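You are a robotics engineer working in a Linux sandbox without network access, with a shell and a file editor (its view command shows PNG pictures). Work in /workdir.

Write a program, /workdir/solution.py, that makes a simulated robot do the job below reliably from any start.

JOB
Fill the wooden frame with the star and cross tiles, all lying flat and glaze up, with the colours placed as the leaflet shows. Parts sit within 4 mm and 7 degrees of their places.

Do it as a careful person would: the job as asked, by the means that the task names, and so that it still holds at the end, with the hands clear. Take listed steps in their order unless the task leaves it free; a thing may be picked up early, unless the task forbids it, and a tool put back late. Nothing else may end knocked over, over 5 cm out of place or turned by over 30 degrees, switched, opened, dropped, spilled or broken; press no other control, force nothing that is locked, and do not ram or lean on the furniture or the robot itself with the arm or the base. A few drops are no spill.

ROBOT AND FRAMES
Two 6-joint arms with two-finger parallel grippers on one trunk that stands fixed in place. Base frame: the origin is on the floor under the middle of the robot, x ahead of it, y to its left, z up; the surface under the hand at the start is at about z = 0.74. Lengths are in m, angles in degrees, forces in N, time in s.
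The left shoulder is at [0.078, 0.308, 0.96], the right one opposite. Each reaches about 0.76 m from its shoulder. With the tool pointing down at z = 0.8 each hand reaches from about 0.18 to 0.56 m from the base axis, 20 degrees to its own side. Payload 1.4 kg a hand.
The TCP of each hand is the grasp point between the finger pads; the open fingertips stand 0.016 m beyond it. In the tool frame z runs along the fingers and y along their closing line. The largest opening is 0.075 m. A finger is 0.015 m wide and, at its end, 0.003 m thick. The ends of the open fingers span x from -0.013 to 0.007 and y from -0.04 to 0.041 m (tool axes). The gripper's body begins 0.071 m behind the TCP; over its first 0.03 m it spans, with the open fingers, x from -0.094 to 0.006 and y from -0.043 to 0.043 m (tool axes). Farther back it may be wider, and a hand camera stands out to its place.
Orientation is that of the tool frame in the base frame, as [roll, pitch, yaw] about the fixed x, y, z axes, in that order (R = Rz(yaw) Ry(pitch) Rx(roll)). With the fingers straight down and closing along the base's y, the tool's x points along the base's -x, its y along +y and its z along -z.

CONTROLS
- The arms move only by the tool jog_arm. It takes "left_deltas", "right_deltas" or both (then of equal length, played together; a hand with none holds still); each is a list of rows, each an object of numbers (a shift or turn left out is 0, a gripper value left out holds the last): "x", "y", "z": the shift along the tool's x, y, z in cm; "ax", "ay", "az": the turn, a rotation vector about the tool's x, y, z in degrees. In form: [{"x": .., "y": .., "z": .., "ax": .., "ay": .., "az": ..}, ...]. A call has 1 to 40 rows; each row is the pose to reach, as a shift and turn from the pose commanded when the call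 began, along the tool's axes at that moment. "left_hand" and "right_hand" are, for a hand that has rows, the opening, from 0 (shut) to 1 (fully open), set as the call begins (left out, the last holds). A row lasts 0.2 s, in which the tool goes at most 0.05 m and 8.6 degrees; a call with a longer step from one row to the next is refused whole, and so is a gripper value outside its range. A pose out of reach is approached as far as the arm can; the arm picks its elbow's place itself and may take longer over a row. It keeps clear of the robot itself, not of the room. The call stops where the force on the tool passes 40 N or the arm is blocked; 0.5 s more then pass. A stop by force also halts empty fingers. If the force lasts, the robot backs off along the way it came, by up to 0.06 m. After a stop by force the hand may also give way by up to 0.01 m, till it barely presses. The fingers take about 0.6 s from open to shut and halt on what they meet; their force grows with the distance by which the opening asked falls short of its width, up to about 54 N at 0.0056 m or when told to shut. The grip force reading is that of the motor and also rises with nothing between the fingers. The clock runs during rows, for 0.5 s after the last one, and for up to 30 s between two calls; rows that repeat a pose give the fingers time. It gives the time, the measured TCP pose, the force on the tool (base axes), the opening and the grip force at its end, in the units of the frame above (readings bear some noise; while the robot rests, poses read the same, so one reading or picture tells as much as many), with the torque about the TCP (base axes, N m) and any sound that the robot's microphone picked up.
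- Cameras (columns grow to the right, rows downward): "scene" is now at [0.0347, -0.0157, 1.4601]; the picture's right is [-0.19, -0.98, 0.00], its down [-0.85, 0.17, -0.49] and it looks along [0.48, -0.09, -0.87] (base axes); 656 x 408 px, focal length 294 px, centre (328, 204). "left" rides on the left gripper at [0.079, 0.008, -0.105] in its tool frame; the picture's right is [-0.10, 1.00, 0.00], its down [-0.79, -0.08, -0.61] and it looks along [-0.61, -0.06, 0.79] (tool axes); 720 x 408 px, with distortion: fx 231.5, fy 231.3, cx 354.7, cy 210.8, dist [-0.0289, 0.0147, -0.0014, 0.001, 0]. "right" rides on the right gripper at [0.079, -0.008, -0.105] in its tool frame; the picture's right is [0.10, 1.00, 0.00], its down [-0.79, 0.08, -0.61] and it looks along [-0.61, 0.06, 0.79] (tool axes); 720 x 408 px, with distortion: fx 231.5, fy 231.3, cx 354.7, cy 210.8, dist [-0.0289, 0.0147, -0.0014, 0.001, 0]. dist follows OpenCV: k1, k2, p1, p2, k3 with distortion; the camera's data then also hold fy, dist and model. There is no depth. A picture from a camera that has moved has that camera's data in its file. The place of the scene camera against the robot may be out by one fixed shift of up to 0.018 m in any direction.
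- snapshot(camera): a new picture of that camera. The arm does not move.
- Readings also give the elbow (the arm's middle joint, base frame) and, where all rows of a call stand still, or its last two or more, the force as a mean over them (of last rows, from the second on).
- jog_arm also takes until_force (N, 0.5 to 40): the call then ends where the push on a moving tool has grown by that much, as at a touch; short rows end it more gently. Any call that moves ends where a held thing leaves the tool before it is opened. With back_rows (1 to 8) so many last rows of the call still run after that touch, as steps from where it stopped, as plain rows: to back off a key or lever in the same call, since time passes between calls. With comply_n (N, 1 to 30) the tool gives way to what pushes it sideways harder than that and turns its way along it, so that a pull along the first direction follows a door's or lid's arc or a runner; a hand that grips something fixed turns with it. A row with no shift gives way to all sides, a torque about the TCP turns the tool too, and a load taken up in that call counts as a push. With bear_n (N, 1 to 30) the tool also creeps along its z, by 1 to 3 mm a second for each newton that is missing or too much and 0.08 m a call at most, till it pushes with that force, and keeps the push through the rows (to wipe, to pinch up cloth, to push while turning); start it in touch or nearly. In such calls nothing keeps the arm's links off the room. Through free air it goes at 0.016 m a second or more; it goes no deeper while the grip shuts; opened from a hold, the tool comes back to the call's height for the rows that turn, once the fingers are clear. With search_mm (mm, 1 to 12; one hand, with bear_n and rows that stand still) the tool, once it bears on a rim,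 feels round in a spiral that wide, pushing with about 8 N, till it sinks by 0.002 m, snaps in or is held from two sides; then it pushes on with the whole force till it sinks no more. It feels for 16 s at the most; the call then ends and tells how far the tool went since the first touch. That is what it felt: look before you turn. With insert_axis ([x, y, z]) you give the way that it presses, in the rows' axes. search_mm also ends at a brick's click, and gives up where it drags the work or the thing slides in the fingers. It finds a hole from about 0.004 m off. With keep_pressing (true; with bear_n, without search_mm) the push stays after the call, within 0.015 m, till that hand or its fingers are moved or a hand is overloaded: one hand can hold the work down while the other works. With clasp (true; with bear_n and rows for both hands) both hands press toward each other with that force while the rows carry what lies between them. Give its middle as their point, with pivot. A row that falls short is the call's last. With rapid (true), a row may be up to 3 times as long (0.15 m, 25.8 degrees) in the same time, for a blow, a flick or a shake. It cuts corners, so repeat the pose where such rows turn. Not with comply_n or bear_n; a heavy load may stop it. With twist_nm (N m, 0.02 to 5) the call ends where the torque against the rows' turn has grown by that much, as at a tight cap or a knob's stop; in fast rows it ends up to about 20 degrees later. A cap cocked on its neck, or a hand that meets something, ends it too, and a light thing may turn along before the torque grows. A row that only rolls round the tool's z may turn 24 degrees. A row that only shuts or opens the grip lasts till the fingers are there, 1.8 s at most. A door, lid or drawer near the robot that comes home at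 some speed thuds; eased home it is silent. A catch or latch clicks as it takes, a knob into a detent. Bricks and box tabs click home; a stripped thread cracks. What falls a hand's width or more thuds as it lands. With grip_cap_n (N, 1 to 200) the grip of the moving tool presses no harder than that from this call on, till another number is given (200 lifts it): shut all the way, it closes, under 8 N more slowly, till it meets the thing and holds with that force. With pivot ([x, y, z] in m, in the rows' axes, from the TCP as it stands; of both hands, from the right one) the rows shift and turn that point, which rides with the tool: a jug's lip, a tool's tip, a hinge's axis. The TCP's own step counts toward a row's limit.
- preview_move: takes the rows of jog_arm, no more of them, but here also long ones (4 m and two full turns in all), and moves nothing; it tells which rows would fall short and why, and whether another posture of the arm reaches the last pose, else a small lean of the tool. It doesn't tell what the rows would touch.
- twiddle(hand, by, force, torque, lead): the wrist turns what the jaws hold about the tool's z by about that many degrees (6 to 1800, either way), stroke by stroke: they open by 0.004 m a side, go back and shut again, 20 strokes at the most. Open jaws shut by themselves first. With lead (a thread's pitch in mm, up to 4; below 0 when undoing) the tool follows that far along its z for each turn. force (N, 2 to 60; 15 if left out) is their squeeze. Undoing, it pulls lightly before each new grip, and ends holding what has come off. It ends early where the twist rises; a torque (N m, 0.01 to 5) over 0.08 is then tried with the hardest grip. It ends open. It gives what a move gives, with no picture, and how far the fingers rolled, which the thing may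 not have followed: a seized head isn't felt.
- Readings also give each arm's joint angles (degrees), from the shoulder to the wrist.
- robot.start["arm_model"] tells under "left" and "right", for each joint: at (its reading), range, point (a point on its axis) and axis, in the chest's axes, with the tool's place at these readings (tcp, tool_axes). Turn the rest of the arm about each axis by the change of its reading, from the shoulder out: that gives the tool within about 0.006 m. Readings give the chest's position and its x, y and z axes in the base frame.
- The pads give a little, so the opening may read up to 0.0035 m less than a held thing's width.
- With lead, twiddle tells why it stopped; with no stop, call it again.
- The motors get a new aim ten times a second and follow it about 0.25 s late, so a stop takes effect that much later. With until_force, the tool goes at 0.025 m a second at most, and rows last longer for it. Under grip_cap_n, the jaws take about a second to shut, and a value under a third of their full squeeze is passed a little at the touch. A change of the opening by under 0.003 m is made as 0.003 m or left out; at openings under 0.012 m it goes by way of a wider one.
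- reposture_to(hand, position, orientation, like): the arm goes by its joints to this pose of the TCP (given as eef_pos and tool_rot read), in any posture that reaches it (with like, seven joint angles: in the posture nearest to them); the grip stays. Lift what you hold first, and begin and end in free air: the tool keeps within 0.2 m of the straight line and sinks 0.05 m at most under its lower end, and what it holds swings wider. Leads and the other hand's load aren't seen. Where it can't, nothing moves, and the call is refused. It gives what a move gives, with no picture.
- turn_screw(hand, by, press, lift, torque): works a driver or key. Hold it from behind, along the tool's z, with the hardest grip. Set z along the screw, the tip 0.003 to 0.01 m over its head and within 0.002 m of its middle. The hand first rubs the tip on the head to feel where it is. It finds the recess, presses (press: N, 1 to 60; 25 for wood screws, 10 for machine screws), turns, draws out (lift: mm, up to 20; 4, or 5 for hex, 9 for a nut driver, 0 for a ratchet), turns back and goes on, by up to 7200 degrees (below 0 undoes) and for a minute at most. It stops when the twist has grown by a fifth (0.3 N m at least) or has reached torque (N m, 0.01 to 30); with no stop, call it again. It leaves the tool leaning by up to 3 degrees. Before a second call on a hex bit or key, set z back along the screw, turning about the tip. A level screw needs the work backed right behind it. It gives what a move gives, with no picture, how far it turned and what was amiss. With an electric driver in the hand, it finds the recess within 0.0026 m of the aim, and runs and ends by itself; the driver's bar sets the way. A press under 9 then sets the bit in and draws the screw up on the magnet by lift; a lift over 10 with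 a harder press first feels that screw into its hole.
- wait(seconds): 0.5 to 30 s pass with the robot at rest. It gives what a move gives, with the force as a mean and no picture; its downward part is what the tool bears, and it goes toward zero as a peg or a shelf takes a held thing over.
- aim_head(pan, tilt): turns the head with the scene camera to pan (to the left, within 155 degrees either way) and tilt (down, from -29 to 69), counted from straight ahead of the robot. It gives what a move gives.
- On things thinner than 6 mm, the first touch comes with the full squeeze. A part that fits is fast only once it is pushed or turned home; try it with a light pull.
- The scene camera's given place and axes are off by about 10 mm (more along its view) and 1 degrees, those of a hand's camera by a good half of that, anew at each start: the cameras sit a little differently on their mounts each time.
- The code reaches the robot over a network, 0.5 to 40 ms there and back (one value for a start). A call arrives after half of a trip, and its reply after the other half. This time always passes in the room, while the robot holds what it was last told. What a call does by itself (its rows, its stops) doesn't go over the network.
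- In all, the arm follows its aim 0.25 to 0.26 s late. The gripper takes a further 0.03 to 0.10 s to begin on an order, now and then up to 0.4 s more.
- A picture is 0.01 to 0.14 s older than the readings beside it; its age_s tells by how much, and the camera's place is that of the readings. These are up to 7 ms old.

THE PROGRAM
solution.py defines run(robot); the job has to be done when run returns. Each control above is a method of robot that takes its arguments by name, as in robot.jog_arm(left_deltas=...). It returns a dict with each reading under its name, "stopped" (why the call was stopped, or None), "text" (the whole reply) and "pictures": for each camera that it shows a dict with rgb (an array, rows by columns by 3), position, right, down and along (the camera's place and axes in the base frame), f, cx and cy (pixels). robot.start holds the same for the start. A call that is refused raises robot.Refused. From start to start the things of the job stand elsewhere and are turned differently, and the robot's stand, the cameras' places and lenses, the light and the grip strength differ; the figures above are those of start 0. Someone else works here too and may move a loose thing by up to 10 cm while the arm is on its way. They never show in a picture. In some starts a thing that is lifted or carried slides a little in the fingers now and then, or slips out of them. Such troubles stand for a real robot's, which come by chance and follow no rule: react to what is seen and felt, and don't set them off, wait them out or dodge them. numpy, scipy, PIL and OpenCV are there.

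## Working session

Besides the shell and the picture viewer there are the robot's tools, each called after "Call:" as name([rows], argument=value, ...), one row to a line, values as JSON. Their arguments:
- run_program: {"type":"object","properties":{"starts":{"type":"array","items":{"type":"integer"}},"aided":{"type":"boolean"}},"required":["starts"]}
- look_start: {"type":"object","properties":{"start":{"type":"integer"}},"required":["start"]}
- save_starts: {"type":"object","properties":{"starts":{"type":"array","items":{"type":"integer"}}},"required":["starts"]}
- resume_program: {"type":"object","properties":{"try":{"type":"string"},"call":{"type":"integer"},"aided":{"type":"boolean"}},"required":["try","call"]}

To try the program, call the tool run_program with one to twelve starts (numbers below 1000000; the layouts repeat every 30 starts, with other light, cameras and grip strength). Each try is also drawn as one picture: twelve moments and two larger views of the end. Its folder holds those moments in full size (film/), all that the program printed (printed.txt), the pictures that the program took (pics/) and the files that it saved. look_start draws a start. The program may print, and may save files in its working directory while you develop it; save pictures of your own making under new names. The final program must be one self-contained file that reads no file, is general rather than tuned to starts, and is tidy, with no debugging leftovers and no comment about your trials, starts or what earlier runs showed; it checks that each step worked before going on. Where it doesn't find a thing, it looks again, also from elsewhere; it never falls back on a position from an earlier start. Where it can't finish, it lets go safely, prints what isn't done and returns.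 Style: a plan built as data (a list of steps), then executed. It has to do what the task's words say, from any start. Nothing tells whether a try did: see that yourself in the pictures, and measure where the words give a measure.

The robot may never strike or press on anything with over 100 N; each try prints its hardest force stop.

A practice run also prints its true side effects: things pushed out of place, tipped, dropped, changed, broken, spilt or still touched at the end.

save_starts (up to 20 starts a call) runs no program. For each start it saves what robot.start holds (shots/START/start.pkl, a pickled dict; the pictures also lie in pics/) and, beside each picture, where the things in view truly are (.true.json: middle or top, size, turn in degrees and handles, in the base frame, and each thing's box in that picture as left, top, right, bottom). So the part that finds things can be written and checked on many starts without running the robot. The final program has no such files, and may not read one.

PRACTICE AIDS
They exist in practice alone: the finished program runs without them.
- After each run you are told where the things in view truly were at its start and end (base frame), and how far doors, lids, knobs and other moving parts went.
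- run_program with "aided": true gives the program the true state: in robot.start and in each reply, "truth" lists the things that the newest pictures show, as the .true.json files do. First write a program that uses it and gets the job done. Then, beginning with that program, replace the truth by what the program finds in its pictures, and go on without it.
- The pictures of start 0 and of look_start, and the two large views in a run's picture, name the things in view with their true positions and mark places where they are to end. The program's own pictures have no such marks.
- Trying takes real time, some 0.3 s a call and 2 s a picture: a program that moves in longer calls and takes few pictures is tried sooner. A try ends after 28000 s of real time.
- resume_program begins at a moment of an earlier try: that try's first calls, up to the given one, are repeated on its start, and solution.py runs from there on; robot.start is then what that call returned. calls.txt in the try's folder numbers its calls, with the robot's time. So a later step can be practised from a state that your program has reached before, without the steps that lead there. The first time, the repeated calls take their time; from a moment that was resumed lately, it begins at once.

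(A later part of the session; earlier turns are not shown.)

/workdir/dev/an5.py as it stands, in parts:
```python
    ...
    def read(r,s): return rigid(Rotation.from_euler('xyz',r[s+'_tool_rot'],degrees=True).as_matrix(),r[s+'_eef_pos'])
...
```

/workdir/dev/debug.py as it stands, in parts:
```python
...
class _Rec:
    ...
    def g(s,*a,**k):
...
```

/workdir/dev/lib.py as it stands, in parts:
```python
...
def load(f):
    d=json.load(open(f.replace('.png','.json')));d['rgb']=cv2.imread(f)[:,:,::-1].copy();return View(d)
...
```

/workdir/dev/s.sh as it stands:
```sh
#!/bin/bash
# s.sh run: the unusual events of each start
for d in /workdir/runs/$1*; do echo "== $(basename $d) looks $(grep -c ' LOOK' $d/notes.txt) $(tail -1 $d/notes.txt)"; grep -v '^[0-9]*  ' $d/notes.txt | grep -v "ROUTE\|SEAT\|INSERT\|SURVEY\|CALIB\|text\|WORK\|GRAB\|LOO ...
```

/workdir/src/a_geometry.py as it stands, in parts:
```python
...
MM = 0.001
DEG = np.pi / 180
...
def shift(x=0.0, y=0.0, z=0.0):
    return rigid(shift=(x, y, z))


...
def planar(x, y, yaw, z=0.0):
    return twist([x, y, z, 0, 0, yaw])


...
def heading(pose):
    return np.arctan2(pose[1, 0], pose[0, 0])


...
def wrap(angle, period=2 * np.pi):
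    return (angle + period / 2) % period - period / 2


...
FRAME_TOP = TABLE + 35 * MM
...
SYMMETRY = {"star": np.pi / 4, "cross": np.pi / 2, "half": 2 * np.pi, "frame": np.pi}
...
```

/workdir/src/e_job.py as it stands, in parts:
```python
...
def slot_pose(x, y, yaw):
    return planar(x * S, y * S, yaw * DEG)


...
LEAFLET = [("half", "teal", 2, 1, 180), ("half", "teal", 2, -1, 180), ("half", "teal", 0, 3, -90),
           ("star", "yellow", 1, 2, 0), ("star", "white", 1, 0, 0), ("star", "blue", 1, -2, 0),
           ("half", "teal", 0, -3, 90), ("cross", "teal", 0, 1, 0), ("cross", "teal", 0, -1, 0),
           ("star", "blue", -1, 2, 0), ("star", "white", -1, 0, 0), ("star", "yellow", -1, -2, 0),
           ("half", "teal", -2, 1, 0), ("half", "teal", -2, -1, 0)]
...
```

Call:
run_program(starts=[30,33,36,39,41,42,44,45,47,48,49,50], aided=true)

```text
start 30: the program ran to its end; ended at 1017 s after 645 calls; force stops 0; side effects: none; picture: runs/027_start30/film.png
truly, at the start (base frame, m): tile frame middle [0.462, -0.073, 0.757], turned -75.0 degrees; blue star tile middle [0.384, 0.134, 0.754], turned -91.0 degrees; yellow star tile middle [0.47, 0.22, 0.754], turned -65.0 degrees; cross tile middle [0.565, 0.172, 0.754], turned -71.0 degrees; yellow star tile middle [0.385, 0.222, 0.754], turned -52.0 degrees; white star tile middle [0.469, 0.132, 0.754], turned -39.0 degrees; white star tile middle [0.472, 0.309, 0.754], turned -78.0 degrees; blue star tile middle [0.387, 0.31, 0.754], turned -26.0 degrees; half cross tile middle [0.396, -0.322, 0.754], turned -83.0 degrees; cross tile middle [0.562, -0.359, 0.754], turned -98.0 degrees; half cross tile middle [0.404, -0.502, 0.754], turned -96.0 degrees; half cross tile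 middle [0.399, -0.408, 0.754], turned -18.0 degrees; half cross tile middle [0.455, -0.497, 0.754], turned 87.0 degrees; half cross tile middle [0.461, -0.412, 0.754], turned 102.0 degrees; half cross tile middle [0.462, -0.327, 0.754], turned 177.0 degrees; left tile tray middle [0.518, 0.22, 0.747], turned -91.0 degrees
truly, at the end (base frame, m): tile frame middle [0.364, -0.052, 0.757], turned -97.0 degrees; blue star tile middle [0.388, -0.119, 0.766], turned -144.0 degrees; yellow star tile middle [0.324, -0.111, 0.766], turned -97.0 degrees; cross tile middle [0.36, -0.083, 0.766], turned -97.0 degrees; yellow star tile middle [0.404, 0.009, 0.766], turned -51.0 degrees; white star tile middle [0.332, -0.048, 0.766], turned -97.0 degrees; white star tile middle [0.395, -0.056, 0.766], turned -98.0 degrees; blue star tile middle [0.34, 0.016, 0.766], turned -52.0 degrees; half cross tile middle [0.354, -0.13, 0.766], turned -7.0 degrees; cross tile middle [0.369, -0.019, 0.766], turned -97.0 degrees; half cross tile middle [0.409, -0.089, 0.766], turned 83.0 degrees; half cross tile middle [0.416, -0.026, 0.766], turned 84.0 degrees; half cross tile middle [0.312, -0.078, 0.766], turned -96.0 degrees; half cross tile middle [0.321, -0.014, 0.766], turned -97.0 degrees; half cross tile middle [0.373, 0.028, 0.766], turned 173.0 degrees; yellow t-shirt middle [0.351, -0.709, 0.773], its own corners (two of the hem, then the upper outer ends) [[0.287, -0.704, 0.741], [0.325, -0.714, 0.741], [0.376, -0.802, 0.741], [0.301, -0.63, 0.741]], the middle of its top edge [0.448, -0.725, 0.741], 22% lying open
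Setback in lay('half', 'teal', 0, 3, -90): the tile does not go down in its slot
Setback in lay('star', 'yellow', -1, -2, 0): the tile is not in the hand

start 33: the program ran to its end; ended at 960 s after 631 calls; force stops 0; side effects: none; picture: runs/027_start33/film.png
truly, at the start (base frame, m): tile frame middle [0.498, 0.039, 0.757], turned -103.0 degrees; blue star tile middle [0.405, 0.242, 0.754], turned -90.0 degrees; yellow star tile middle [0.49, 0.33, 0.754], turned -64.0 degrees; cross tile middle [0.586, 0.283, 0.754], turned -70.0 degrees; yellow star tile middle [0.405, 0.33, 0.754], turned -51.0 degrees; white star tile middle [0.49, 0.242, 0.754], turned -38.0 degrees; white star tile middle [0.49, 0.418, 0.754], turned -77.0 degrees; blue star tile middle [0.405, 0.418, 0.754], turned -25.0 degrees; half cross tile middle [0.389, -0.202, 0.754], turned -84.0 degrees; cross tile middle [0.553, -0.243, 0.754], turned -99.0 degrees; half cross tile middle [0.391, -0.382, 0.754], turned -97.0 degrees; half cross tile middle [0.39, -0.288, 0.754], turned -19.0 degrees; half cross tile middle [0.442, -0.378, 0.754], turned 86.0 degrees; half cross tile middle [0.451, -0.294, 0.754], turned 101.0 degrees; half cross tile middle [0.455, -0.209, 0.754], turned 176.0 degrees; left tile tray middle [0.538, 0.33, 0.747], turned -90.0 degrees
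truly, at the end (base frame, m): tile frame middle [0.367, 0.02, 0.757], turned -95.0 degrees; blue star tile middle [0.393, -0.045, 0.766], turned -97.0 degrees; yellow star tile middle [0.329, -0.041, 0.766], turned -139.0 degrees; cross tile middle [0.364, -0.01, 0.766], turned -96.0 degrees; yellow star tile middle [0.404, 0.082, 0.766], turned -95.0 degrees; white star tile middle [0.399, 0.018, 0.766], turned -51.0 degrees; white star tile middle [0.335, 0.024, 0.766], turned -140.0 degrees; blue star tile middle [0.34, 0.087, 0.766], turned -50.0 degrees; half cross tile middle [0.412, -0.016, 0.766], turned 85.0 degrees; cross tile middle [0.37, 0.052, 0.766], turned -4.0 degrees; half cross tile middle [0.359, -0.058, 0.766], turned -4.0 degrees; half cross tile middle [0.418, 0.047, 0.766], turned 85.0 degrees; half cross tile middle [0.316, -0.008, 0.766], turned -95.0 degrees; half cross tile middle [0.321, 0.057, 0.766], turned -95.0 degrees; half cross tile middle [0.373, 0.1, 0.766], turned 175.0 degrees; yellow t-shirt middle [0.351, -0.609, 0.773], its own corners (two of the hem, then the upper outer ends) [[0.287, -0.604, 0.741], [0.325, -0.614, 0.741], [0.376, -0.702, 0.741], [0.301, -0.53, 0.741]], the middle of its top edge [0.448, -0.625, 0.741], 22% lying open
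Setback in pull_frame(): the frame is not in the hand
Setback in lay('half', 'teal', 2, -1, 180): things have changed about the tile

start 36: the program ran to its end; ended at 912 s after 588 calls; force stops 0; side effects: none; picture: runs/027_start36/film.png
truly, at the start (base frame, m): tile frame middle [0.582, 0.02, 0.757], turned -68.0 degrees; blue star tile middle [0.461, 0.234, 0.754], turned -90.0 degrees; yellow star tile middle [0.547, 0.322, 0.754], turned -64.0 degrees; cross tile middle [0.643, 0.275, 0.754], turned -70.0 degrees; yellow star tile middle [0.462, 0.323, 0.754], turned -51.0 degrees; white star tile middle [0.546, 0.234, 0.754], turned -38.0 degrees; white star tile middle [0.548, 0.41, 0.754], turned -77.0 degrees; blue star tile middle [0.463, 0.411, 0.754], turned -25.0 degrees; half cross tile middle [0.471, -0.215, 0.754], turned -82.0 degrees; cross tile middle [0.637, -0.25, 0.754], turned -97.0 degrees; half cross tile middle [0.48, -0.395, 0.754], turned -95.0 degrees; half cross tile middle [0.475, -0.301, 0.754], turned -17.0 degrees; half cross tile middle [0.531, -0.389, 0.754], turned 88.0 degrees; half cross tile middle [0.537, -0.304, 0.754], turned 103.0 degrees; half cross tile middle [0.537, -0.22, 0.754], turned 178.0 degrees; yellow t-shirt middle [0.451, -0.609, 0.773], its own corners (two of the hem, then the upper outer ends) [[0.387, -0.604, 0.741], [0.425, -0.614, 0.741], [0.476, -0.702, 0.741], [0.401, -0.53, 0.741]], the middle of its top edge [0.548, -0.625, 0.741], 22% lying open
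truly, at the end (base frame, m): tile frame middle [0.367, 0.016, 0.757], turned -95.0 degrees; blue star tile middle [0.392, -0.05, 0.766], turned -97.0 degrees; yellow star tile middle [0.329, -0.045, 0.766], turned 176.0 degrees; cross tile middle [0.37, 0.048, 0.766], turned -95.0 degrees; yellow star tile middle [0.405, 0.077, 0.766], turned -96.0 degrees; white star tile middle [0.398, 0.013, 0.766], turned -50.0 degrees; white star tile middle [0.336, 0.019, 0.766], turned -141.0 degrees; blue star tile middle [0.34, 0.084, 0.766], turned -51.0 degrees; half cross tile middle [0.359, -0.064, 0.766], turned -4.0 degrees; cross tile middle [0.364, -0.016, 0.766], turned -5.0 degrees; half cross tile middle [0.412, -0.02, 0.766], turned 85.0 degrees; half cross tile middle [0.418, 0.044, 0.766], turned 84.0 degrees; half cross tile middle [0.321, 0.053, 0.766], turned -95.0 degrees; half cross tile middle [0.316, -0.011, 0.766], turned -94.0 degrees; half cross tile middle [0.373, 0.096, 0.766], turned 175.0 degrees; yellow t-shirt middle [0.451, -0.609, 0.773], its own corners (two of the hem, then the upper outer ends) [[0.387, -0.604, 0.741], [0.425, -0.614, 0.741], [0.476, -0.702, 0.741], [0.401, -0.53, 0.741]], the middle of its top edge [0.548, -0.625, 0.741], 22% lying open
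Setback in lay('cross', 'teal', 0, 1, 0): things have changed about the tile

start 39: the program ran to its end; ended at 1186 s after 771 calls; force stops 0; side effects: none; picture: runs/027_start39/film.png
truly, at the start (base frame, m): tile frame middle [0.463, -0.094, 0.757], turned -78.0 degrees; blue star tile middle [0.407, 0.126, 0.754], turned -82.0 degrees; yellow star tile middle [0.478, 0.225, 0.754], turned -56.0 degrees; cross tile middle [0.58, 0.193, 0.754], turned -62.0 degrees; yellow star tile middle [0.394, 0.213, 0.754], turned -43.0 degrees; white star tile middle [0.491, 0.138, 0.754], turned -30.0 degrees; white star tile middle [0.465, 0.313, 0.754], turned -69.0 degrees; blue star tile middle [0.381, 0.3, 0.754], turned -17.0 degrees; half cross tile middle [0.384, -0.296, 0.754], turned -86.0 degrees; cross tile middle [0.547, -0.342, 0.754], turned -101.0 degrees; half cross tile middle [0.381, -0.476, 0.754], turned -99.0 degrees; half cross tile middle [0.382, -0.382, 0.754], turned -21.0 degrees; half cross tile middle [0.432, -0.473, 0.754], turned 84.0 degrees; half cross tile middle [0.444, -0.389, 0.754], turned 99.0 degrees; half cross tile middle [0.45, -0.305, 0.754], turned 174.0 degrees; left tile tray middle [0.526, 0.232, 0.747], turned -82.0 degrees
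truly, at the end (base frame, m): tile frame middle [0.349, -0.061, 0.757], turned -105.0 degrees; blue star tile middle [0.364, -0.131, 0.766], turned -106.0 degrees; yellow star tile middle [0.301, -0.115, 0.766], turned -61.0 degrees; cross tile middle [0.341, -0.091, 0.766], turned -106.0 degrees; yellow star tile middle [0.395, -0.007, 0.766], turned -60.0 degrees; white star tile middle [0.319, -0.053, 0.766], turned -60.0 degrees; white star tile middle [0.379, -0.069, 0.766], turned -106.0 degrees; blue star tile middle [0.334, 0.01, 0.766], turned -61.0 degrees; half cross tile middle [0.405, -0.043, 0.766], turned 75.0 degrees; cross tile middle [0.357, -0.03, 0.766], turned -105.0 degrees; half cross tile middle [0.328, -0.138, 0.766], turned -15.0 degrees; half cross tile middle [0.388, -0.104, 0.766], turned 75.0 degrees; half cross tile middle [0.295, -0.08, 0.766], turned -107.0 degrees; half cross tile middle [0.311, -0.016, 0.766], turned -105.0 degrees; half cross tile middle [0.369, 0.017, 0.766], turned 165.0 degrees; yellow t-shirt middle [0.351, -0.709, 0.773], its own corners (two of the hem, then the upper outer ends) [[0.287, -0.704, 0.741], [0.325, -0.714, 0.741], [0.376, -0.802, 0.741], [0.301, -0.63, 0.741]], the middle of its top edge [0.448, -0.725, 0.741], 22% lying open
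Setback in lay('half', 'teal', 2, 1, 180): the tile does not lie flat
Setback in lay('star', 'yellow', -1, -2, 0): the tile does not go into its slot

start 41: the program ran to its end; ended at 871 s after 570 calls; force stops 0; side effects: none; picture: runs/027_start41/film.png
truly, at the start (base frame, m): tile frame middle [0.501, -0.089, 0.757], turned -119.0 degrees; blue star tile middle [0.396, 0.151, 0.754], turned -88.0 degrees; yellow star tile middle [0.478, 0.242, 0.754], turned -62.0 degrees; cross tile middle [0.575, 0.2, 0.754], turned -68.0 degrees; yellow star tile middle [0.393, 0.239, 0.754], turned -49.0 degrees; white star tile middle [0.481, 0.154, 0.754], turned -36.0 degrees; white star tile middle [0.474, 0.331, 0.754], turned -75.0 degrees; blue star tile middle [0.389, 0.327, 0.754], turned -23.0 degrees; half cross tile middle [0.382, -0.308, 0.754], turned -87.0 degrees; cross tile middle [0.544, -0.358, 0.754], turned -102.0 degrees; half cross tile middle [0.374, -0.488, 0.754], turned -100.0 degrees; half cross tile middle [0.378, -0.394, 0.754], turned -22.0 degrees; half cross tile middle [0.425, -0.487, 0.754], turned 83.0 degrees; half cross tile middle [0.439, -0.403, 0.754], turned 98.0 degrees; half cross tile middle [0.447, -0.319, 0.754], turned 173.0 degrees; right tile tray middle [0.5, -0.403, 0.747], turned -92.0 degrees
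truly, at the end (base frame, m): tile frame middle [0.356, -0.036, 0.757], turned -101.0 degrees; blue star tile middle [0.376, -0.106, 0.766], turned -101.0 degrees; yellow star tile middle [0.313, -0.093, 0.766], turned -145.0 degrees; cross tile middle [0.35, -0.067, 0.766], turned -102.0 degrees; yellow star tile middle [0.4, 0.021, 0.766], turned -56.0 degrees; white star tile middle [0.325, -0.03, 0.766], turned -55.0 degrees; white star tile middle [0.388, -0.043, 0.766], turned -101.0 degrees; blue star tile middle [0.336, 0.033, 0.766], turned -101.0 degrees; half cross tile middle [0.342, -0.115, 0.766], turned -11.0 degrees; cross tile middle [0.361, -0.005, 0.766], turned -11.0 degrees; half cross tile middle [0.397, -0.077, 0.766], turned 78.0 degrees; half cross tile middle [0.41, -0.014, 0.766], turned 80.0 degrees; half cross tile middle [0.304, -0.058, 0.766], turned -100.0 degrees; half cross tile middle [0.315, 0.004, 0.766], turned -100.0 degrees; half cross tile middle [0.37, 0.043, 0.766], turned 169.0 degrees; yellow t-shirt middle [0.351, -0.709, 0.773], its own corners (two of the hem, then the upper outer ends) [[0.287, -0.704, 0.741], [0.325, -0.714, 0.741], [0.376, -0.802, 0.741], [0.301, -0.63, 0.741]], the middle of its top edge [0.448, -0.725, 0.741], 22% lying open
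Setback in lay('star', 'blue', -1, 2, 0): the tile does not go into its slot

start 42: the program ran to its end; ended at 888 s after 589 calls; force stops 0; side effects: none; picture: runs/027_start42/film.png
truly, at the start (base frame, m): tile frame middle [0.511, -0.07, 0.757], turned -87.0 degrees; blue star tile middle [0.38, 0.202, 0.754], turned -97.0 degrees; yellow star tile middle [0.475, 0.279, 0.754], turned -71.0 degrees; cross tile middle [0.565, 0.22, 0.754], turned -77.0 degrees; yellow star tile middle [0.391, 0.29, 0.754], turned -58.0 degrees; white star tile middle [0.464, 0.191, 0.754], turned -45.0 degrees; white star tile middle [0.487, 0.367, 0.754], turned -84.0 degrees; blue star tile middle [0.403, 0.378, 0.754], turned -32.0 degrees; half cross tile middle [0.408, -0.268, 0.754], turned -85.0 degrees; cross tile middle [0.572, -0.312, 0.754], turned -100.0 degrees; half cross tile middle [0.408, -0.449, 0.754], turned -98.0 degrees; half cross tile middle [0.407, -0.354, 0.754], turned -20.0 degrees; half cross tile middle [0.459, -0.445, 0.754], turned 85.0 degrees; half cross tile middle [0.469, -0.361, 0.754], turned 100.0 degrees; half cross tile middle [0.474, -0.276, 0.754], turned 175.0 degrees; right tile tray middle [0.53, -0.358, 0.747], turned -90.0 degrees
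truly, at the end (base frame, m): tile frame middle [0.351, -0.015, 0.757], turned -99.0 degrees; blue star tile middle [0.372, -0.084, 0.766], turned -99.0 degrees; yellow star tile middle [0.309, -0.074, 0.766], turned -144.0 degrees; cross tile middle [0.357, 0.017, 0.766], turned -98.0 degrees; yellow star tile middle [0.393, 0.044, 0.766], turned -99.0 degrees; white star tile middle [0.382, -0.02, 0.766], turned -55.0 degrees; white star tile middle [0.32, -0.012, 0.766], turned -145.0 degrees; blue star tile middle [0.329, 0.054, 0.766], turned -98.0 degrees; half cross tile middle [0.298, -0.04, 0.766], turned -99.0 degrees; cross tile middle [0.346, -0.048, 0.766], turned -99.0 degrees; half cross tile middle [0.393, -0.055, 0.766], turned 82.0 degrees; half cross tile middle [0.403, 0.01, 0.766], turned 80.0 degrees; half cross tile middle [0.337, -0.094, 0.766], turned -10.0 degrees; half cross tile middle [0.31, 0.024, 0.766], turned -97.0 degrees; half cross tile middle [0.363, 0.064, 0.766], turned 171.0 degrees; yellow t-shirt middle [0.351, -0.659, 0.773], its own corners (two of the hem, then the upper outer ends) [[0.287, -0.654, 0.741], [0.325, -0.664, 0.741], [0.376, -0.752, 0.741], [0.301, -0.58, 0.741]], the middle of its top edge [0.448, -0.675, 0.741], 22% lying open
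Setback in lay('half', 'teal', -2, 1, 0): the fingers did not get down to their place

start 44: the program ran to its end; ended at 855 s after 564 calls; force stops 0; side effects: none; picture: runs/027_start44/film.png
truly, at the start (base frame, m): tile frame middle [0.521, -0.051, 0.757], turned -120.0 degrees; blue star tile middle [0.435, 0.227, 0.754], turned -96.0 degrees; yellow star tile middle [0.528, 0.307, 0.754], turned -70.0 degrees; cross tile middle [0.619, 0.251, 0.754], turned -76.0 degrees; yellow star tile middle [0.443, 0.315, 0.754], turned -57.0 degrees; white star tile middle [0.519, 0.219, 0.754], turned -44.0 degrees; white star tile middle [0.536, 0.395, 0.754], turned -83.0 degrees; blue star tile middle [0.452, 0.403, 0.754], turned -31.0 degrees; half cross tile middle [0.438, -0.288, 0.754], turned -83.0 degrees; cross tile middle [0.603, -0.325, 0.754], turned -98.0 degrees; half cross tile middle [0.444, -0.468, 0.754], turned -96.0 degrees; half cross tile middle [0.44, -0.374, 0.754], turned -18.0 degrees; half cross tile middle [0.495, -0.463, 0.754], turned 87.0 degrees; half cross tile middle [0.503, -0.378, 0.754], turned 102.0 degrees; half cross tile middle [0.504, -0.293, 0.754], turned 177.0 degrees; yellow t-shirt middle [0.401, -0.659, 0.773], its own corners (two of the hem, then the upper outer ends) [[0.337, -0.654, 0.741], [0.375, -0.664, 0.741], [0.426, -0.752, 0.741], [0.351, -0.58, 0.741]], the middle of its top edge [0.498, -0.675, 0.741], 22% lying open
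truly, at the end (base frame, m): tile frame middle [0.361, -0.003, 0.757], turned -101.0 degrees; blue star tile middle [0.38, -0.072, 0.766], turned -101.0 degrees; yellow star tile middle [0.316, -0.06, 0.766], turned -146.0 degrees; cross tile middle [0.356, -0.034, 0.766], turned -101.0 degrees; yellow star tile middle [0.404, 0.054, 0.766], turned -101.0 degrees; white star tile middle [0.393, -0.01, 0.766], turned -56.0 degrees; white star tile middle [0.331, 0.003, 0.766], turned -101.0 degrees; blue star tile middle [0.343, 0.067, 0.766], turned -56.0 degrees; half cross tile middle [0.346, -0.081, 0.766], turned -11.0 degrees; cross tile middle [0.367, 0.029, 0.766], turned -10.0 degrees; half cross tile middle [0.402, -0.044, 0.766], turned 79.0 degrees; half cross tile middle [0.415, 0.019, 0.766], turned 79.0 degrees; half cross tile middle [0.307, -0.026, 0.766], turned -101.0 degrees; half cross tile middle [0.322, 0.039, 0.766], turned -100.0 degrees; half cross tile middle [0.376, 0.077, 0.766], turned 169.0 degrees; yellow t-shirt middle [0.401, -0.659, 0.773], its own corners (two of the hem, then the upper outer ends) [[0.337, -0.654, 0.741], [0.375, -0.664, 0.741], [0.426, -0.752, 0.741], [0.351, -0.58, 0.741]], the middle of its top edge [0.498, -0.675, 0.741], 22% lying open
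Setback in lay('half', 'teal', -2, -1, 0): the tile is not where it was

start 45: the program ran to its end; ended at 1014 s after 675 calls; force stops 0; side effects: none; picture: runs/027_start45/film.png
truly, at the start (base frame, m): tile frame middle [0.478, 0.059, 0.757], turned -104.0 degrees; blue star tile middle [0.406, 0.268, 0.754], turned -81.0 degrees; yellow star tile middle [0.477, 0.368, 0.754], turned -55.0 degrees; cross tile middle [0.578, 0.337, 0.754], turned -61.0 degrees; yellow star tile middle [0.392, 0.356, 0.754], turned -42.0 degrees; white star tile middle [0.49, 0.281, 0.754], turned -29.0 degrees; white star tile middle [0.463, 0.456, 0.754], turned -68.0 degrees; blue star tile middle [0.379, 0.443, 0.754], turned -16.0 degrees; half cross tile middle [0.371, -0.184, 0.754], turned -77.0 degrees; cross tile middle [0.54, -0.205, 0.754], turned -92.0 degrees; half cross tile middle [0.396, -0.363, 0.754], turned -90.0 degrees; half cross tile middle [0.383, -0.27, 0.754], turned -12.0 degrees; half cross tile middle [0.446, -0.352, 0.754], turned 93.0 degrees; half cross tile middle [0.445, -0.268, 0.754], turned 108.0 degrees; half cross tile middle [0.437, -0.183, 0.754], turned -177.0 degrees; right tile tray middle [0.504, -0.257, 0.747], turned -82.0 degrees
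truly, at the end (base frame, m): tile frame middle [0.347, 0.009, 0.757], turned -95.0 degrees; blue star tile middle [0.372, -0.058, 0.766], turned -95.0 degrees; yellow star tile middle [0.309, -0.052, 0.766], turned -141.0 degrees; cross tile middle [0.344, -0.023, 0.766], turned -95.0 degrees; yellow star tile middle [0.385, 0.07, 0.766], turned -95.0 degrees; white star tile middle [0.379, 0.006, 0.766], turned -50.0 degrees; white star tile middle [0.316, 0.011, 0.766], turned -96.0 degrees; blue star tile middle [0.321, 0.076, 0.766], turned -50.0 degrees; half cross tile middle [0.34, -0.071, 0.766], turned -4.0 degrees; cross tile middle [0.35, 0.04, 0.766], turned -94.0 degrees; half cross tile middle [0.392, -0.027, 0.766], turned 85.0 degrees; half cross tile middle [0.398, 0.036, 0.766], turned 86.0 degrees; half cross tile middle [0.296, -0.019, 0.766], turned -95.0 degrees; half cross tile middle [0.303, 0.045, 0.766], turned -94.0 degrees; half cross tile middle [0.354, 0.088, 0.766], turned 175.0 degrees; yellow t-shirt middle [0.351, -0.559, 0.773], its own corners (two of the hem, then the upper outer ends) [[0.287, -0.554, 0.741], [0.325, -0.564, 0.741], [0.376, -0.652, 0.741], [0.301, -0.48, 0.741]], the middle of its top edge [0.448, -0.575, 0.741], 22% lying open
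Setback in pull_frame(): the frame has been moved
Setback in pull_frame(): the frame is not in the hand
Setback in lay('half', 'teal', 0, 3, -90): the tile does not lie flat
Setback in lay('cross', 'teal', 0, -1, 0): the fingers did not get down to their place

start 47: the program ran to its end; ended at 1003 s after 644 calls; force stops 0; side effects: none; picture: runs/027_start47/film.png
truly, at the start (base frame, m): tile frame middle [0.5, -0.137, 0.757], turned -55.0 degrees; blue star tile middle [0.394, 0.112, 0.754], turned -96.0 degrees; yellow star tile middle [0.488, 0.191, 0.754], turned -70.0 degrees; cross tile middle [0.578, 0.135, 0.754], turned -76.0 degrees; yellow star tile middle [0.403, 0.2, 0.754], turned -57.0 degrees; white star tile middle [0.479, 0.104, 0.754], turned -44.0 degrees; white star tile middle [0.497, 0.279, 0.754], turned -83.0 degrees; blue star tile middle [0.413, 0.288, 0.754], turned -31.0 degrees; half cross tile middle [0.375, -0.377, 0.754], turned -84.0 degrees; cross tile middle [0.539, -0.418, 0.754], turned -99.0 degrees; half cross tile middle [0.377, -0.557, 0.754], turned -97.0 degrees; half cross tile middle [0.376, -0.463, 0.754], turned -19.0 degrees; half cross tile middle [0.429, -0.553, 0.754], turned 86.0 degrees; half cross tile middle [0.438, -0.469, 0.754], turned 101.0 degrees; half cross tile middle [0.441, -0.384, 0.754], turned 176.0 degrees; yellow t-shirt middle [0.351, -0.759, 0.773], its own corners (two of the hem, then the upper outer ends) [[0.287, -0.754, 0.741], [0.325, -0.764, 0.741], [0.376, -0.852, 0.741], [0.301, -0.68, 0.741]], the middle of its top edge [0.448, -0.775, 0.741], 22% lying open
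truly, at the end (base frame, m): tile frame middle [0.348, -0.095, 0.757], turned -99.0 degrees; blue star tile middle [0.37, -0.164, 0.766], turned -143.0 degrees; yellow star tile middle [0.306, -0.153, 0.766], turned 172.0 degrees; cross tile middle [0.343, -0.127, 0.766], turned 171.0 degrees; yellow star tile middle [0.39, -0.038, 0.766], turned -54.0 degrees; white star tile middle [0.317, -0.091, 0.766], turned -98.0 degrees; white star tile middle [0.38, -0.101, 0.766], turned -99.0 degrees; blue star tile middle [0.326, -0.027, 0.766], turned -54.0 degrees; half cross tile middle [0.337, -0.175, 0.766], turned -9.0 degrees; cross tile middle [0.353, -0.064, 0.766], turned -9.0 degrees; half cross tile middle [0.392, -0.135, 0.766], turned 81.0 degrees; half cross tile middle [0.401, -0.072, 0.766], turned 81.0 degrees; half cross tile middle [0.295, -0.12, 0.766], turned -99.0 degrees; half cross tile middle [0.305, -0.057, 0.766], turned -98.0 degrees; half cross tile middle [0.359, -0.017, 0.766], turned 171.0 degrees; right tile tray middle [0.498, -0.465, 0.747], turned -89.0 degrees
Setback in lay('star', 'white', 1, 0, 0): things have changed about the tile
Setback in lay('star', 'white', -1, 0, 0): the tile is not in the hand
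Setback in lay('star', 'yellow', -1, -2, 0): things have changed about the tile

start 48: the program ran to its end; ended at 1004 s after 604 calls; force stops 0; side effects: none; picture: runs/027_start48/film.png
truly, at the start (base frame, m): tile frame middle [0.498, -0.078, 0.757], turned -65.0 degrees; blue star tile middle [0.387, 0.145, 0.754], turned -88.0 degrees; yellow star tile middle [0.47, 0.236, 0.754], turned -62.0 degrees; cross tile middle [0.567, 0.192, 0.754], turned -68.0 degrees; yellow star tile middle [0.385, 0.233, 0.754], turned -49.0 degrees; white star tile middle [0.472, 0.147, 0.754], turned -36.0 degrees; white star tile middle [0.467, 0.324, 0.754], turned -75.0 degrees; blue star tile middle [0.382, 0.322, 0.754], turned -23.0 degrees; half cross tile middle [0.379, -0.317, 0.754], turned -83.0 degrees; cross tile middle [0.545, -0.354, 0.754], turned -98.0 degrees; half cross tile middle [0.386, -0.497, 0.754], turned -96.0 degrees; half cross tile middle [0.382, -0.403, 0.754], turned -18.0 degrees; half cross tile middle [0.437, -0.492, 0.754], turned 87.0 degrees; half cross tile middle [0.444, -0.407, 0.754], turned 102.0 degrees; half cross tile middle [0.445, -0.323, 0.754], turned 177.0 degrees; right tile tray middle [0.505, -0.402, 0.747], turned -88.0 degrees
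truly, at the end (base frame, m): tile frame middle [0.355, -0.049, 0.757], turned -98.0 degrees; blue star tile middle [0.377, -0.117, 0.766], turned -99.0 degrees; yellow star tile middle [0.314, -0.108, 0.766], turned -143.0 degrees; cross tile middle [0.351, -0.081, 0.766], turned -98.0 degrees; yellow star tile middle [0.395, 0.011, 0.766], turned -53.0 degrees; white star tile middle [0.322, -0.046, 0.766], turned -53.0 degrees; white star tile middle [0.386, -0.053, 0.766], turned -98.0 degrees; blue star tile middle [0.332, 0.02, 0.766], turned -53.0 degrees; half cross tile middle [0.302, -0.074, 0.766], turned -97.0 degrees; cross tile middle [0.36, -0.018, 0.766], turned -8.0 degrees; half cross tile middle [0.399, -0.088, 0.766], turned 81.0 degrees; half cross tile middle [0.408, -0.024, 0.766], turned 82.0 degrees; half cross tile middle [0.343, -0.129, 0.766], turned -8.0 degrees; half cross tile middle [0.312, -0.012, 0.766], turned -99.0 degrees; half cross tile middle [0.366, 0.031, 0.766], turned 172.0 degrees; yellow t-shirt middle [0.351, -0.709, 0.773], its own corners (two of the hem, then the upper outer ends) [[0.287, -0.704, 0.741], [0.325, -0.714, 0.741], [0.376, -0.802, 0.741], [0.301, -0.63, 0.741]], the middle of its top edge [0.448, -0.725, 0.741], 22% lying open
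Setback in lay('cross', 'teal', 0, -1, 0): things have changed about the tile

start 49: the program ran to its end; ended at 1064 s after 692 calls; force stops 0; side effects: none; picture: runs/027_start49/film.png
truly, at the start (base frame, m): tile frame middle [0.544, -0.068, 0.757], turned -83.0 degrees; blue star tile middle [0.432, 0.175, 0.754], turned -86.0 degrees; yellow star tile middle [0.511, 0.268, 0.754], turned -60.0 degrees; cross tile middle [0.61, 0.227, 0.754], turned -66.0 degrees; yellow star tile middle [0.426, 0.263, 0.754], turned -47.0 degrees; white star tile middle [0.517, 0.18, 0.754], turned -34.0 degrees; white star tile middle [0.506, 0.356, 0.754], turned -73.0 degrees; blue star tile middle [0.421, 0.351, 0.754], turned -21.0 degrees; half cross tile middle [0.435, -0.272, 0.754], turned -84.0 degrees; cross tile middle [0.6, -0.311, 0.754], turned -99.0 degrees; half cross tile middle [0.439, -0.452, 0.754], turned -97.0 degrees; half cross tile middle [0.436, -0.358, 0.754], turned -19.0 degrees; half cross tile middle [0.49, -0.447, 0.754], turned 86.0 degrees; half cross tile middle [0.498, -0.363, 0.754], turned 101.0 degrees; half cross tile middle [0.501, -0.278, 0.754], turned 176.0 degrees; yellow t-shirt middle [0.401, -0.659, 0.773], its own corners (two of the hem, then the upper outer ends) [[0.337, -0.654, 0.741], [0.375, -0.664, 0.741], [0.426, -0.752, 0.741], [0.351, -0.58, 0.741]], the middle of its top edge [0.498, -0.675, 0.741], 22% lying open
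truly, at the end (base frame, m): tile frame middle [0.343, -0.018, 0.757], turned -100.0 degrees; blue star tile middle [0.322, 0.051, 0.766], turned -100.0 degrees; yellow star tile middle [0.3, -0.076, 0.766], turned -145.0 degrees; cross tile middle [0.338, -0.05, 0.766], turned -99.0 degrees; yellow star tile middle [0.386, 0.04, 0.766], turned -54.0 degrees; white star tile middle [0.312, -0.013, 0.766], turned -56.0 degrees; white star tile middle [0.375, -0.023, 0.766], turned -99.0 degrees; blue star tile middle [0.363, -0.087, 0.766], turned -55.0 degrees; half cross tile middle [0.329, -0.097, 0.766], turned -10.0 degrees; cross tile middle [0.349, 0.014, 0.766], turned -10.0 degrees; half cross tile middle [0.385, -0.058, 0.766], turned 80.0 degrees; half cross tile middle [0.396, 0.006, 0.766], turned 81.0 degrees; half cross tile middle [0.291, -0.042, 0.766], turned -100.0 degrees; half cross tile middle [0.3, 0.021, 0.766], turned -100.0 degrees; half cross tile middle [0.356, 0.062, 0.766], turned 170.0 degrees; yellow t-shirt middle [0.401, -0.659, 0.773], its own corners (two of the hem, then the upper outer ends) [[0.337, -0.654, 0.741], [0.375, -0.664, 0.741], [0.426, -0.752, 0.741], [0.351, -0.58, 0.741]], the middle of its top edge [0.498, -0.675, 0.741], 22% lying open
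Setback in pull_frame(): the frame is not in the hand
Setback in lay('cross', 'teal', 0, 1, 0): the fingers did not get down to their place
Setback in lay('half', 'teal', -2, -1, 0): things have changed about the tile
Setback in lay('half', 'teal', -2, -1, 0): things have changed about the tile
Setback in lay('half', 'teal', -2, -1, 0): things have changed about the tile

start 50: the program ran to its end; ended at 994 s after 632 calls; force stops 0; side effects: none; picture: runs/027_start50/film.png
truly, at the start (base frame, m): tile frame middle [0.499, -0.136, 0.757], turned -80.0 degrees; blue star tile middle [0.363, 0.113, 0.754], turned -97.0 degrees; yellow star tile middle [0.459, 0.189, 0.754], turned -71.0 degrees; cross tile middle [0.548, 0.131, 0.754], turned -77.0 degrees; yellow star tile middle [0.374, 0.2, 0.754], turned -58.0 degrees; white star tile middle [0.447, 0.102, 0.754], turned -45.0 degrees; white star tile middle [0.47, 0.277, 0.754], turned -84.0 degrees; blue star tile middle [0.386, 0.288, 0.754], turned -32.0 degrees; half cross tile middle [0.406, -0.388, 0.754], turned -85.0 degrees; cross tile middle [0.57, -0.432, 0.754], turned -100.0 degrees; half cross tile middle [0.405, -0.568, 0.754], turned -98.0 degrees; half cross tile middle [0.405, -0.474, 0.754], turned -20.0 degrees; half cross tile middle [0.456, -0.565, 0.754], turned 85.0 degrees; half cross tile middle [0.467, -0.481, 0.754], turned 100.0 degrees; half cross tile middle [0.472, -0.396, 0.754], turned 175.0 degrees; yellow t-shirt middle [0.351, -0.759, 0.773], its own corners (two of the hem, then the upper outer ends) [[0.287, -0.754, 0.741], [0.325, -0.764, 0.741], [0.376, -0.852, 0.741], [0.301, -0.68, 0.741]], the middle of its top edge [0.448, -0.775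, 0.741], 22% lying open
truly, at the end (base frame, m): tile frame middle [0.361, -0.096, 0.757], turned -107.0 degrees; blue star tile middle [0.372, -0.166, 0.766], turned -153.0 degrees; yellow star tile middle [0.409, -0.043, 0.766], turned -108.0 degrees; cross tile middle [0.369, -0.064, 0.766], turned -107.0 degrees; yellow star tile middle [0.312, -0.148, 0.766], turned -63.0 degrees; white star tile middle [0.392, -0.106, 0.766], turned -63.0 degrees; white star tile middle [0.33, -0.087, 0.766], turned -107.0 degrees; blue star tile middle [0.348, -0.025, 0.766], turned -62.0 degrees; half cross tile middle [0.397, -0.141, 0.766], turned 72.0 degrees; cross tile middle [0.351, -0.126, 0.766], turned -17.0 degrees; half cross tile middle [0.337, -0.173, 0.766], turned -17.0 degrees; half cross tile middle [0.417, -0.079, 0.766], turned 73.0 degrees; half cross tile middle [0.305, -0.112, 0.766], turned -108.0 degrees; half cross tile middle [0.324, -0.051, 0.766], turned -107.0 degrees; half cross tile middle [0.383, -0.019, 0.766], turned 163.0 degrees; right tile tray middle [0.528, -0.478, 0.747], turned -90.0 degrees
Setback in pull_frame(): the frame is not in the hand
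```

```bash
cd /workdir; cp -r src dev/src_v7; ls runs/027_start30; cat > dev/final.py <<'EOF'
# final.py run: errors of the tiles at the end, from the last truth in the log
exec(open('/workdir/dev/lib.py').read())
for d in sorted(glob.glob(f'/workdir/runs/{sys.argv[1]}*')):
    L,F=pickle.load(open(d+'/log.pkl','rb'));T=[l[2]['truth'] for l in L if len([t for t in l[2].get('truth') or [] if 'star' in t['name'] or 'cross' in t['name'] or t['name']=='tile frame'])==15][-1]
    fr=[t for t in T if t['name']=='tile frame'][0];f=planar(*fr['centre'][:2],wrap((fr['yaw']+90)*DEG,np.pi),FRAME_TOP);e=[]
    for kind,colour,*place in LEAFLET:
        name={'half':'half cross tile','cross':'cross tile'}.get(kind,colour+' star tile');g=f@slot_pose(*place)@shift(15.9*MM*(kind=='half'))
        y=min((t for t in T if t['name']==name),key=lambda t:norm(t['centre']-g[:3,3]))
        e.append([norm(np.array(y['centre'][:2])-g[:2,3])*1e3,abs(y['centre'][2]-.766)*1e3,abs(wrap(y['yaw']*DEG+np.pi/2-heading(g),SYMMETRY[kind] if kind!='half' else np.pi))/DEG,y['tilt']])
    print(d.split('/')[-1],np.max(e,0))
EOF
python3 dev/final.py 027; dev/s.sh 027 | grep -v "TROUBLE in drag\|left the tool"
```

```text
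calls.txt
film
film.png
log.pkl
looks.pkl
notes.txt
pics
printed.txt
solution.py
027_start30 [1.81 0.   2.   0.  ]
027_start33 [2.32 0.   2.   0.  ]
027_start36 [1.57 0.   2.   0.  ]
027_start39 [1.65 0.   2.   0.  ]
027_start41 [1.57 0.   1.   0.  ]
027_start42 [2.14 0.   2.   0.  ]
027_start44 [2.62 0.   1.   0.  ]
027_start45 [1.4 0.  1.  0. ]
027_start47 [2.12 0.   1.   0.  ]
027_start48 [1.9 0.  1.  0. ]
027_start49 [1.42 0.   1.   0.  ]
027_start50 [1.9 0.  1.  0. ]
== 027_start30 looks 18 END real time 1031 clock 1016.5 calls 645
186 TROUBLE in seat the tile does not go down in its slot sc 0.71
467 TROUBLE in see_held the tile is not in the hand sc 0.78
== 027_start33 looks 9 END real time 1043 clock 959.9 calls 631
153 TROUBLE in approach things have changed about the tile sc 0.08
365 CHECK half (0 -96 0.0 90.0) True 0.04 -0.03 -0.03 0.11 0.17 [ 3.1 -1.3 -0.7] T[ 4.0 1.3 -0.5 0.0] 
== 027_start36 looks 9 END real time 951 clock 911.7 calls 588
310 TROUBLE in approach things have changed about the tile sc 0.08
587 CHECK half (-64 -32 0.0 0.0) True 0.03 0.10n 0.06 0.23 [ 0.8 -1.7 0.4] T[-0.2 0.8 -0.5 0.0] 
== 027_start39 looks 24 END real time 1277 clock 1185.6 calls 771
174 CHECK half (64 32 0.0 180.0) False 0.01 -0.05 -0.33 [-2.4 -1.5 -0.1] T[-3.3 0.7 4.5 22.0] 
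174 TROUBLE in confirm the tile does not lie flat sc 0.62
184 TRIANGULATE half teal 0.69 (63 32 9.4 179.2) lean 23
184 RESCUE half teal (418 -47 784.4 163.7) err [ 0.5 0.4 -0.6] tilt 23 true 22
649 TROUBLE in enter the tile does not go into its slot sc 0.65
== 027_start41 looks 12 END real time 951 clock 870.6 calls 570
408 TROUBLE in enter the tile does not go into its slot sc 0.67
== 027_start42 looks 14 END real time 881 clock 888.1 calls 589
500 TROUBLE in steer the fingers did not get down to their place sc 0.77
== 027_start44 looks 7 END real time 836 clock 854.9 calls 564
520 TROUBLE in see_tile the tile is not where it was sc 0.02
== 027_start45 looks 9 END real time 1046 clock 1014.0 calls 675
232 CHECK half (0 96 0.0 -90.0) False 0.08n 0.02n [ 1.7 -1.9 -2.0] T[ 2.3 -1.8 -0.5 0.0] WRONG
232 TROUBLE in confirm the tile does not lie flat sc 0.56
418 TROUBLE in steer the fingers did not get down to their place sc 0.74
674 CHECK half (-64 32 0.0 0.0) True 0.06 -0.03 -0.07 0.12 0.29 [1.1 1.9 1.0] T[ 1.3 -0.1 -0.5 0.0] 
== 027_start47 looks 16 END real time 1030 clock 1002.5 calls 644
219 TROUBLE in approach things have changed about the tile sc 0.17
477 TROUBLE in see_held the tile is not in the hand sc 0.76
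530 TROUBLE in approach things have changed about the tile sc 0.16
== 027_start48 looks 24 END real time 1006 clock 1004.1 calls 604
331 TROUBLE in approach things have changed about the tile sc 0.14
== 027_start49 looks 7 END real time 1090 clock 1063.6 calls 692
363 TROUBLE in steer the fingers did not get down to their place sc 0.58
589 TROUBLE in approach things have changed about the tile sc 0.37
595 TROUBLE in approach things have changed about the tile sc 0.14
599 SHOVE [-32.1 -1.5 0.0] [32.1 32.1 0.0]
612 TROUBLE in approach things have changed about the tile sc 0.12
619 SHOVE [-32.3 -1.2 0.0] [32.1 32.1 0.0]
== 027_start50 looks 20 END real time 1044 clock 993.8 calls 632
337 CHECK star (32 -64 0.0 0.0) True -0.05 -0.00 0.03 0.09 0.13 [-2.3 0.2 -0.1] T[-2.4 1.1 -0.5 0.0] 
```

```bash
cd /workdir; ls; ls src dev; wc -l src/*.py; cat build.sh
```

```text
build.sh
dev
pics
runs
shots
solution.py
src
start0
dev:
a.png
an1.py
an10.py
an11.py
an12.py
an13.py
an14.py
an15.py
an2.py
an3.py
an4.py
an5.py
an6.py
an7.py
an8.py
an9.py
b.png
base.py
crop.py
debug.py
e1.py
e2.py
e3.py
e4.py
final.py
geo1.py
geo2.py
geo3.py
grid.py
judge.pkl
judge2.pkl
kin0.py
kin1.py
laid.pkl
lib.py
m0.png
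m1.png
m2.png
mk_laid.py
mont.py
n.sh
ov.py
replay.py
s.sh
show.py
src_v1
src_v2
src_v3
src_v4
src_v5
src_v6
src_v7
st.py
state.py
t1.py
t10.py
t11.py
t12.py
t13.py
t14.py
t15.py
t16.py
t17.py
t18.py
t19.py
t2.py
t20.py
t21.py
t22.py
t3.py
t30.py
t31.py
t32.py
t33.py
t34.py
t35.py
t36.py
t37.py
t38.py
t4.py
t40.py
t5.py
t6.py
t7.py
t8.py
t9.py
vis0.py
x1.py
x2.py
x3.py
x4.py
x5.py
x5s.py
x6.py

src:
a_geometry.py
b_vision.py
c_arm.py
d_plan.py
e_job.py
  248 src/a_geometry.py
  244 src/b_vision.py
  260 src/c_arm.py
  154 src/d_plan.py
  708 src/e_job.py
 1614 total
#!/bin/bash
cd /workdir
if [ "$1" = final ]; then cat src/*.py > solution.py; else cat src/*.py dev/debug.py "$@" > solution.py; fi
python3 -c "import ast;ast.parse(open('solution.py').read())"
```

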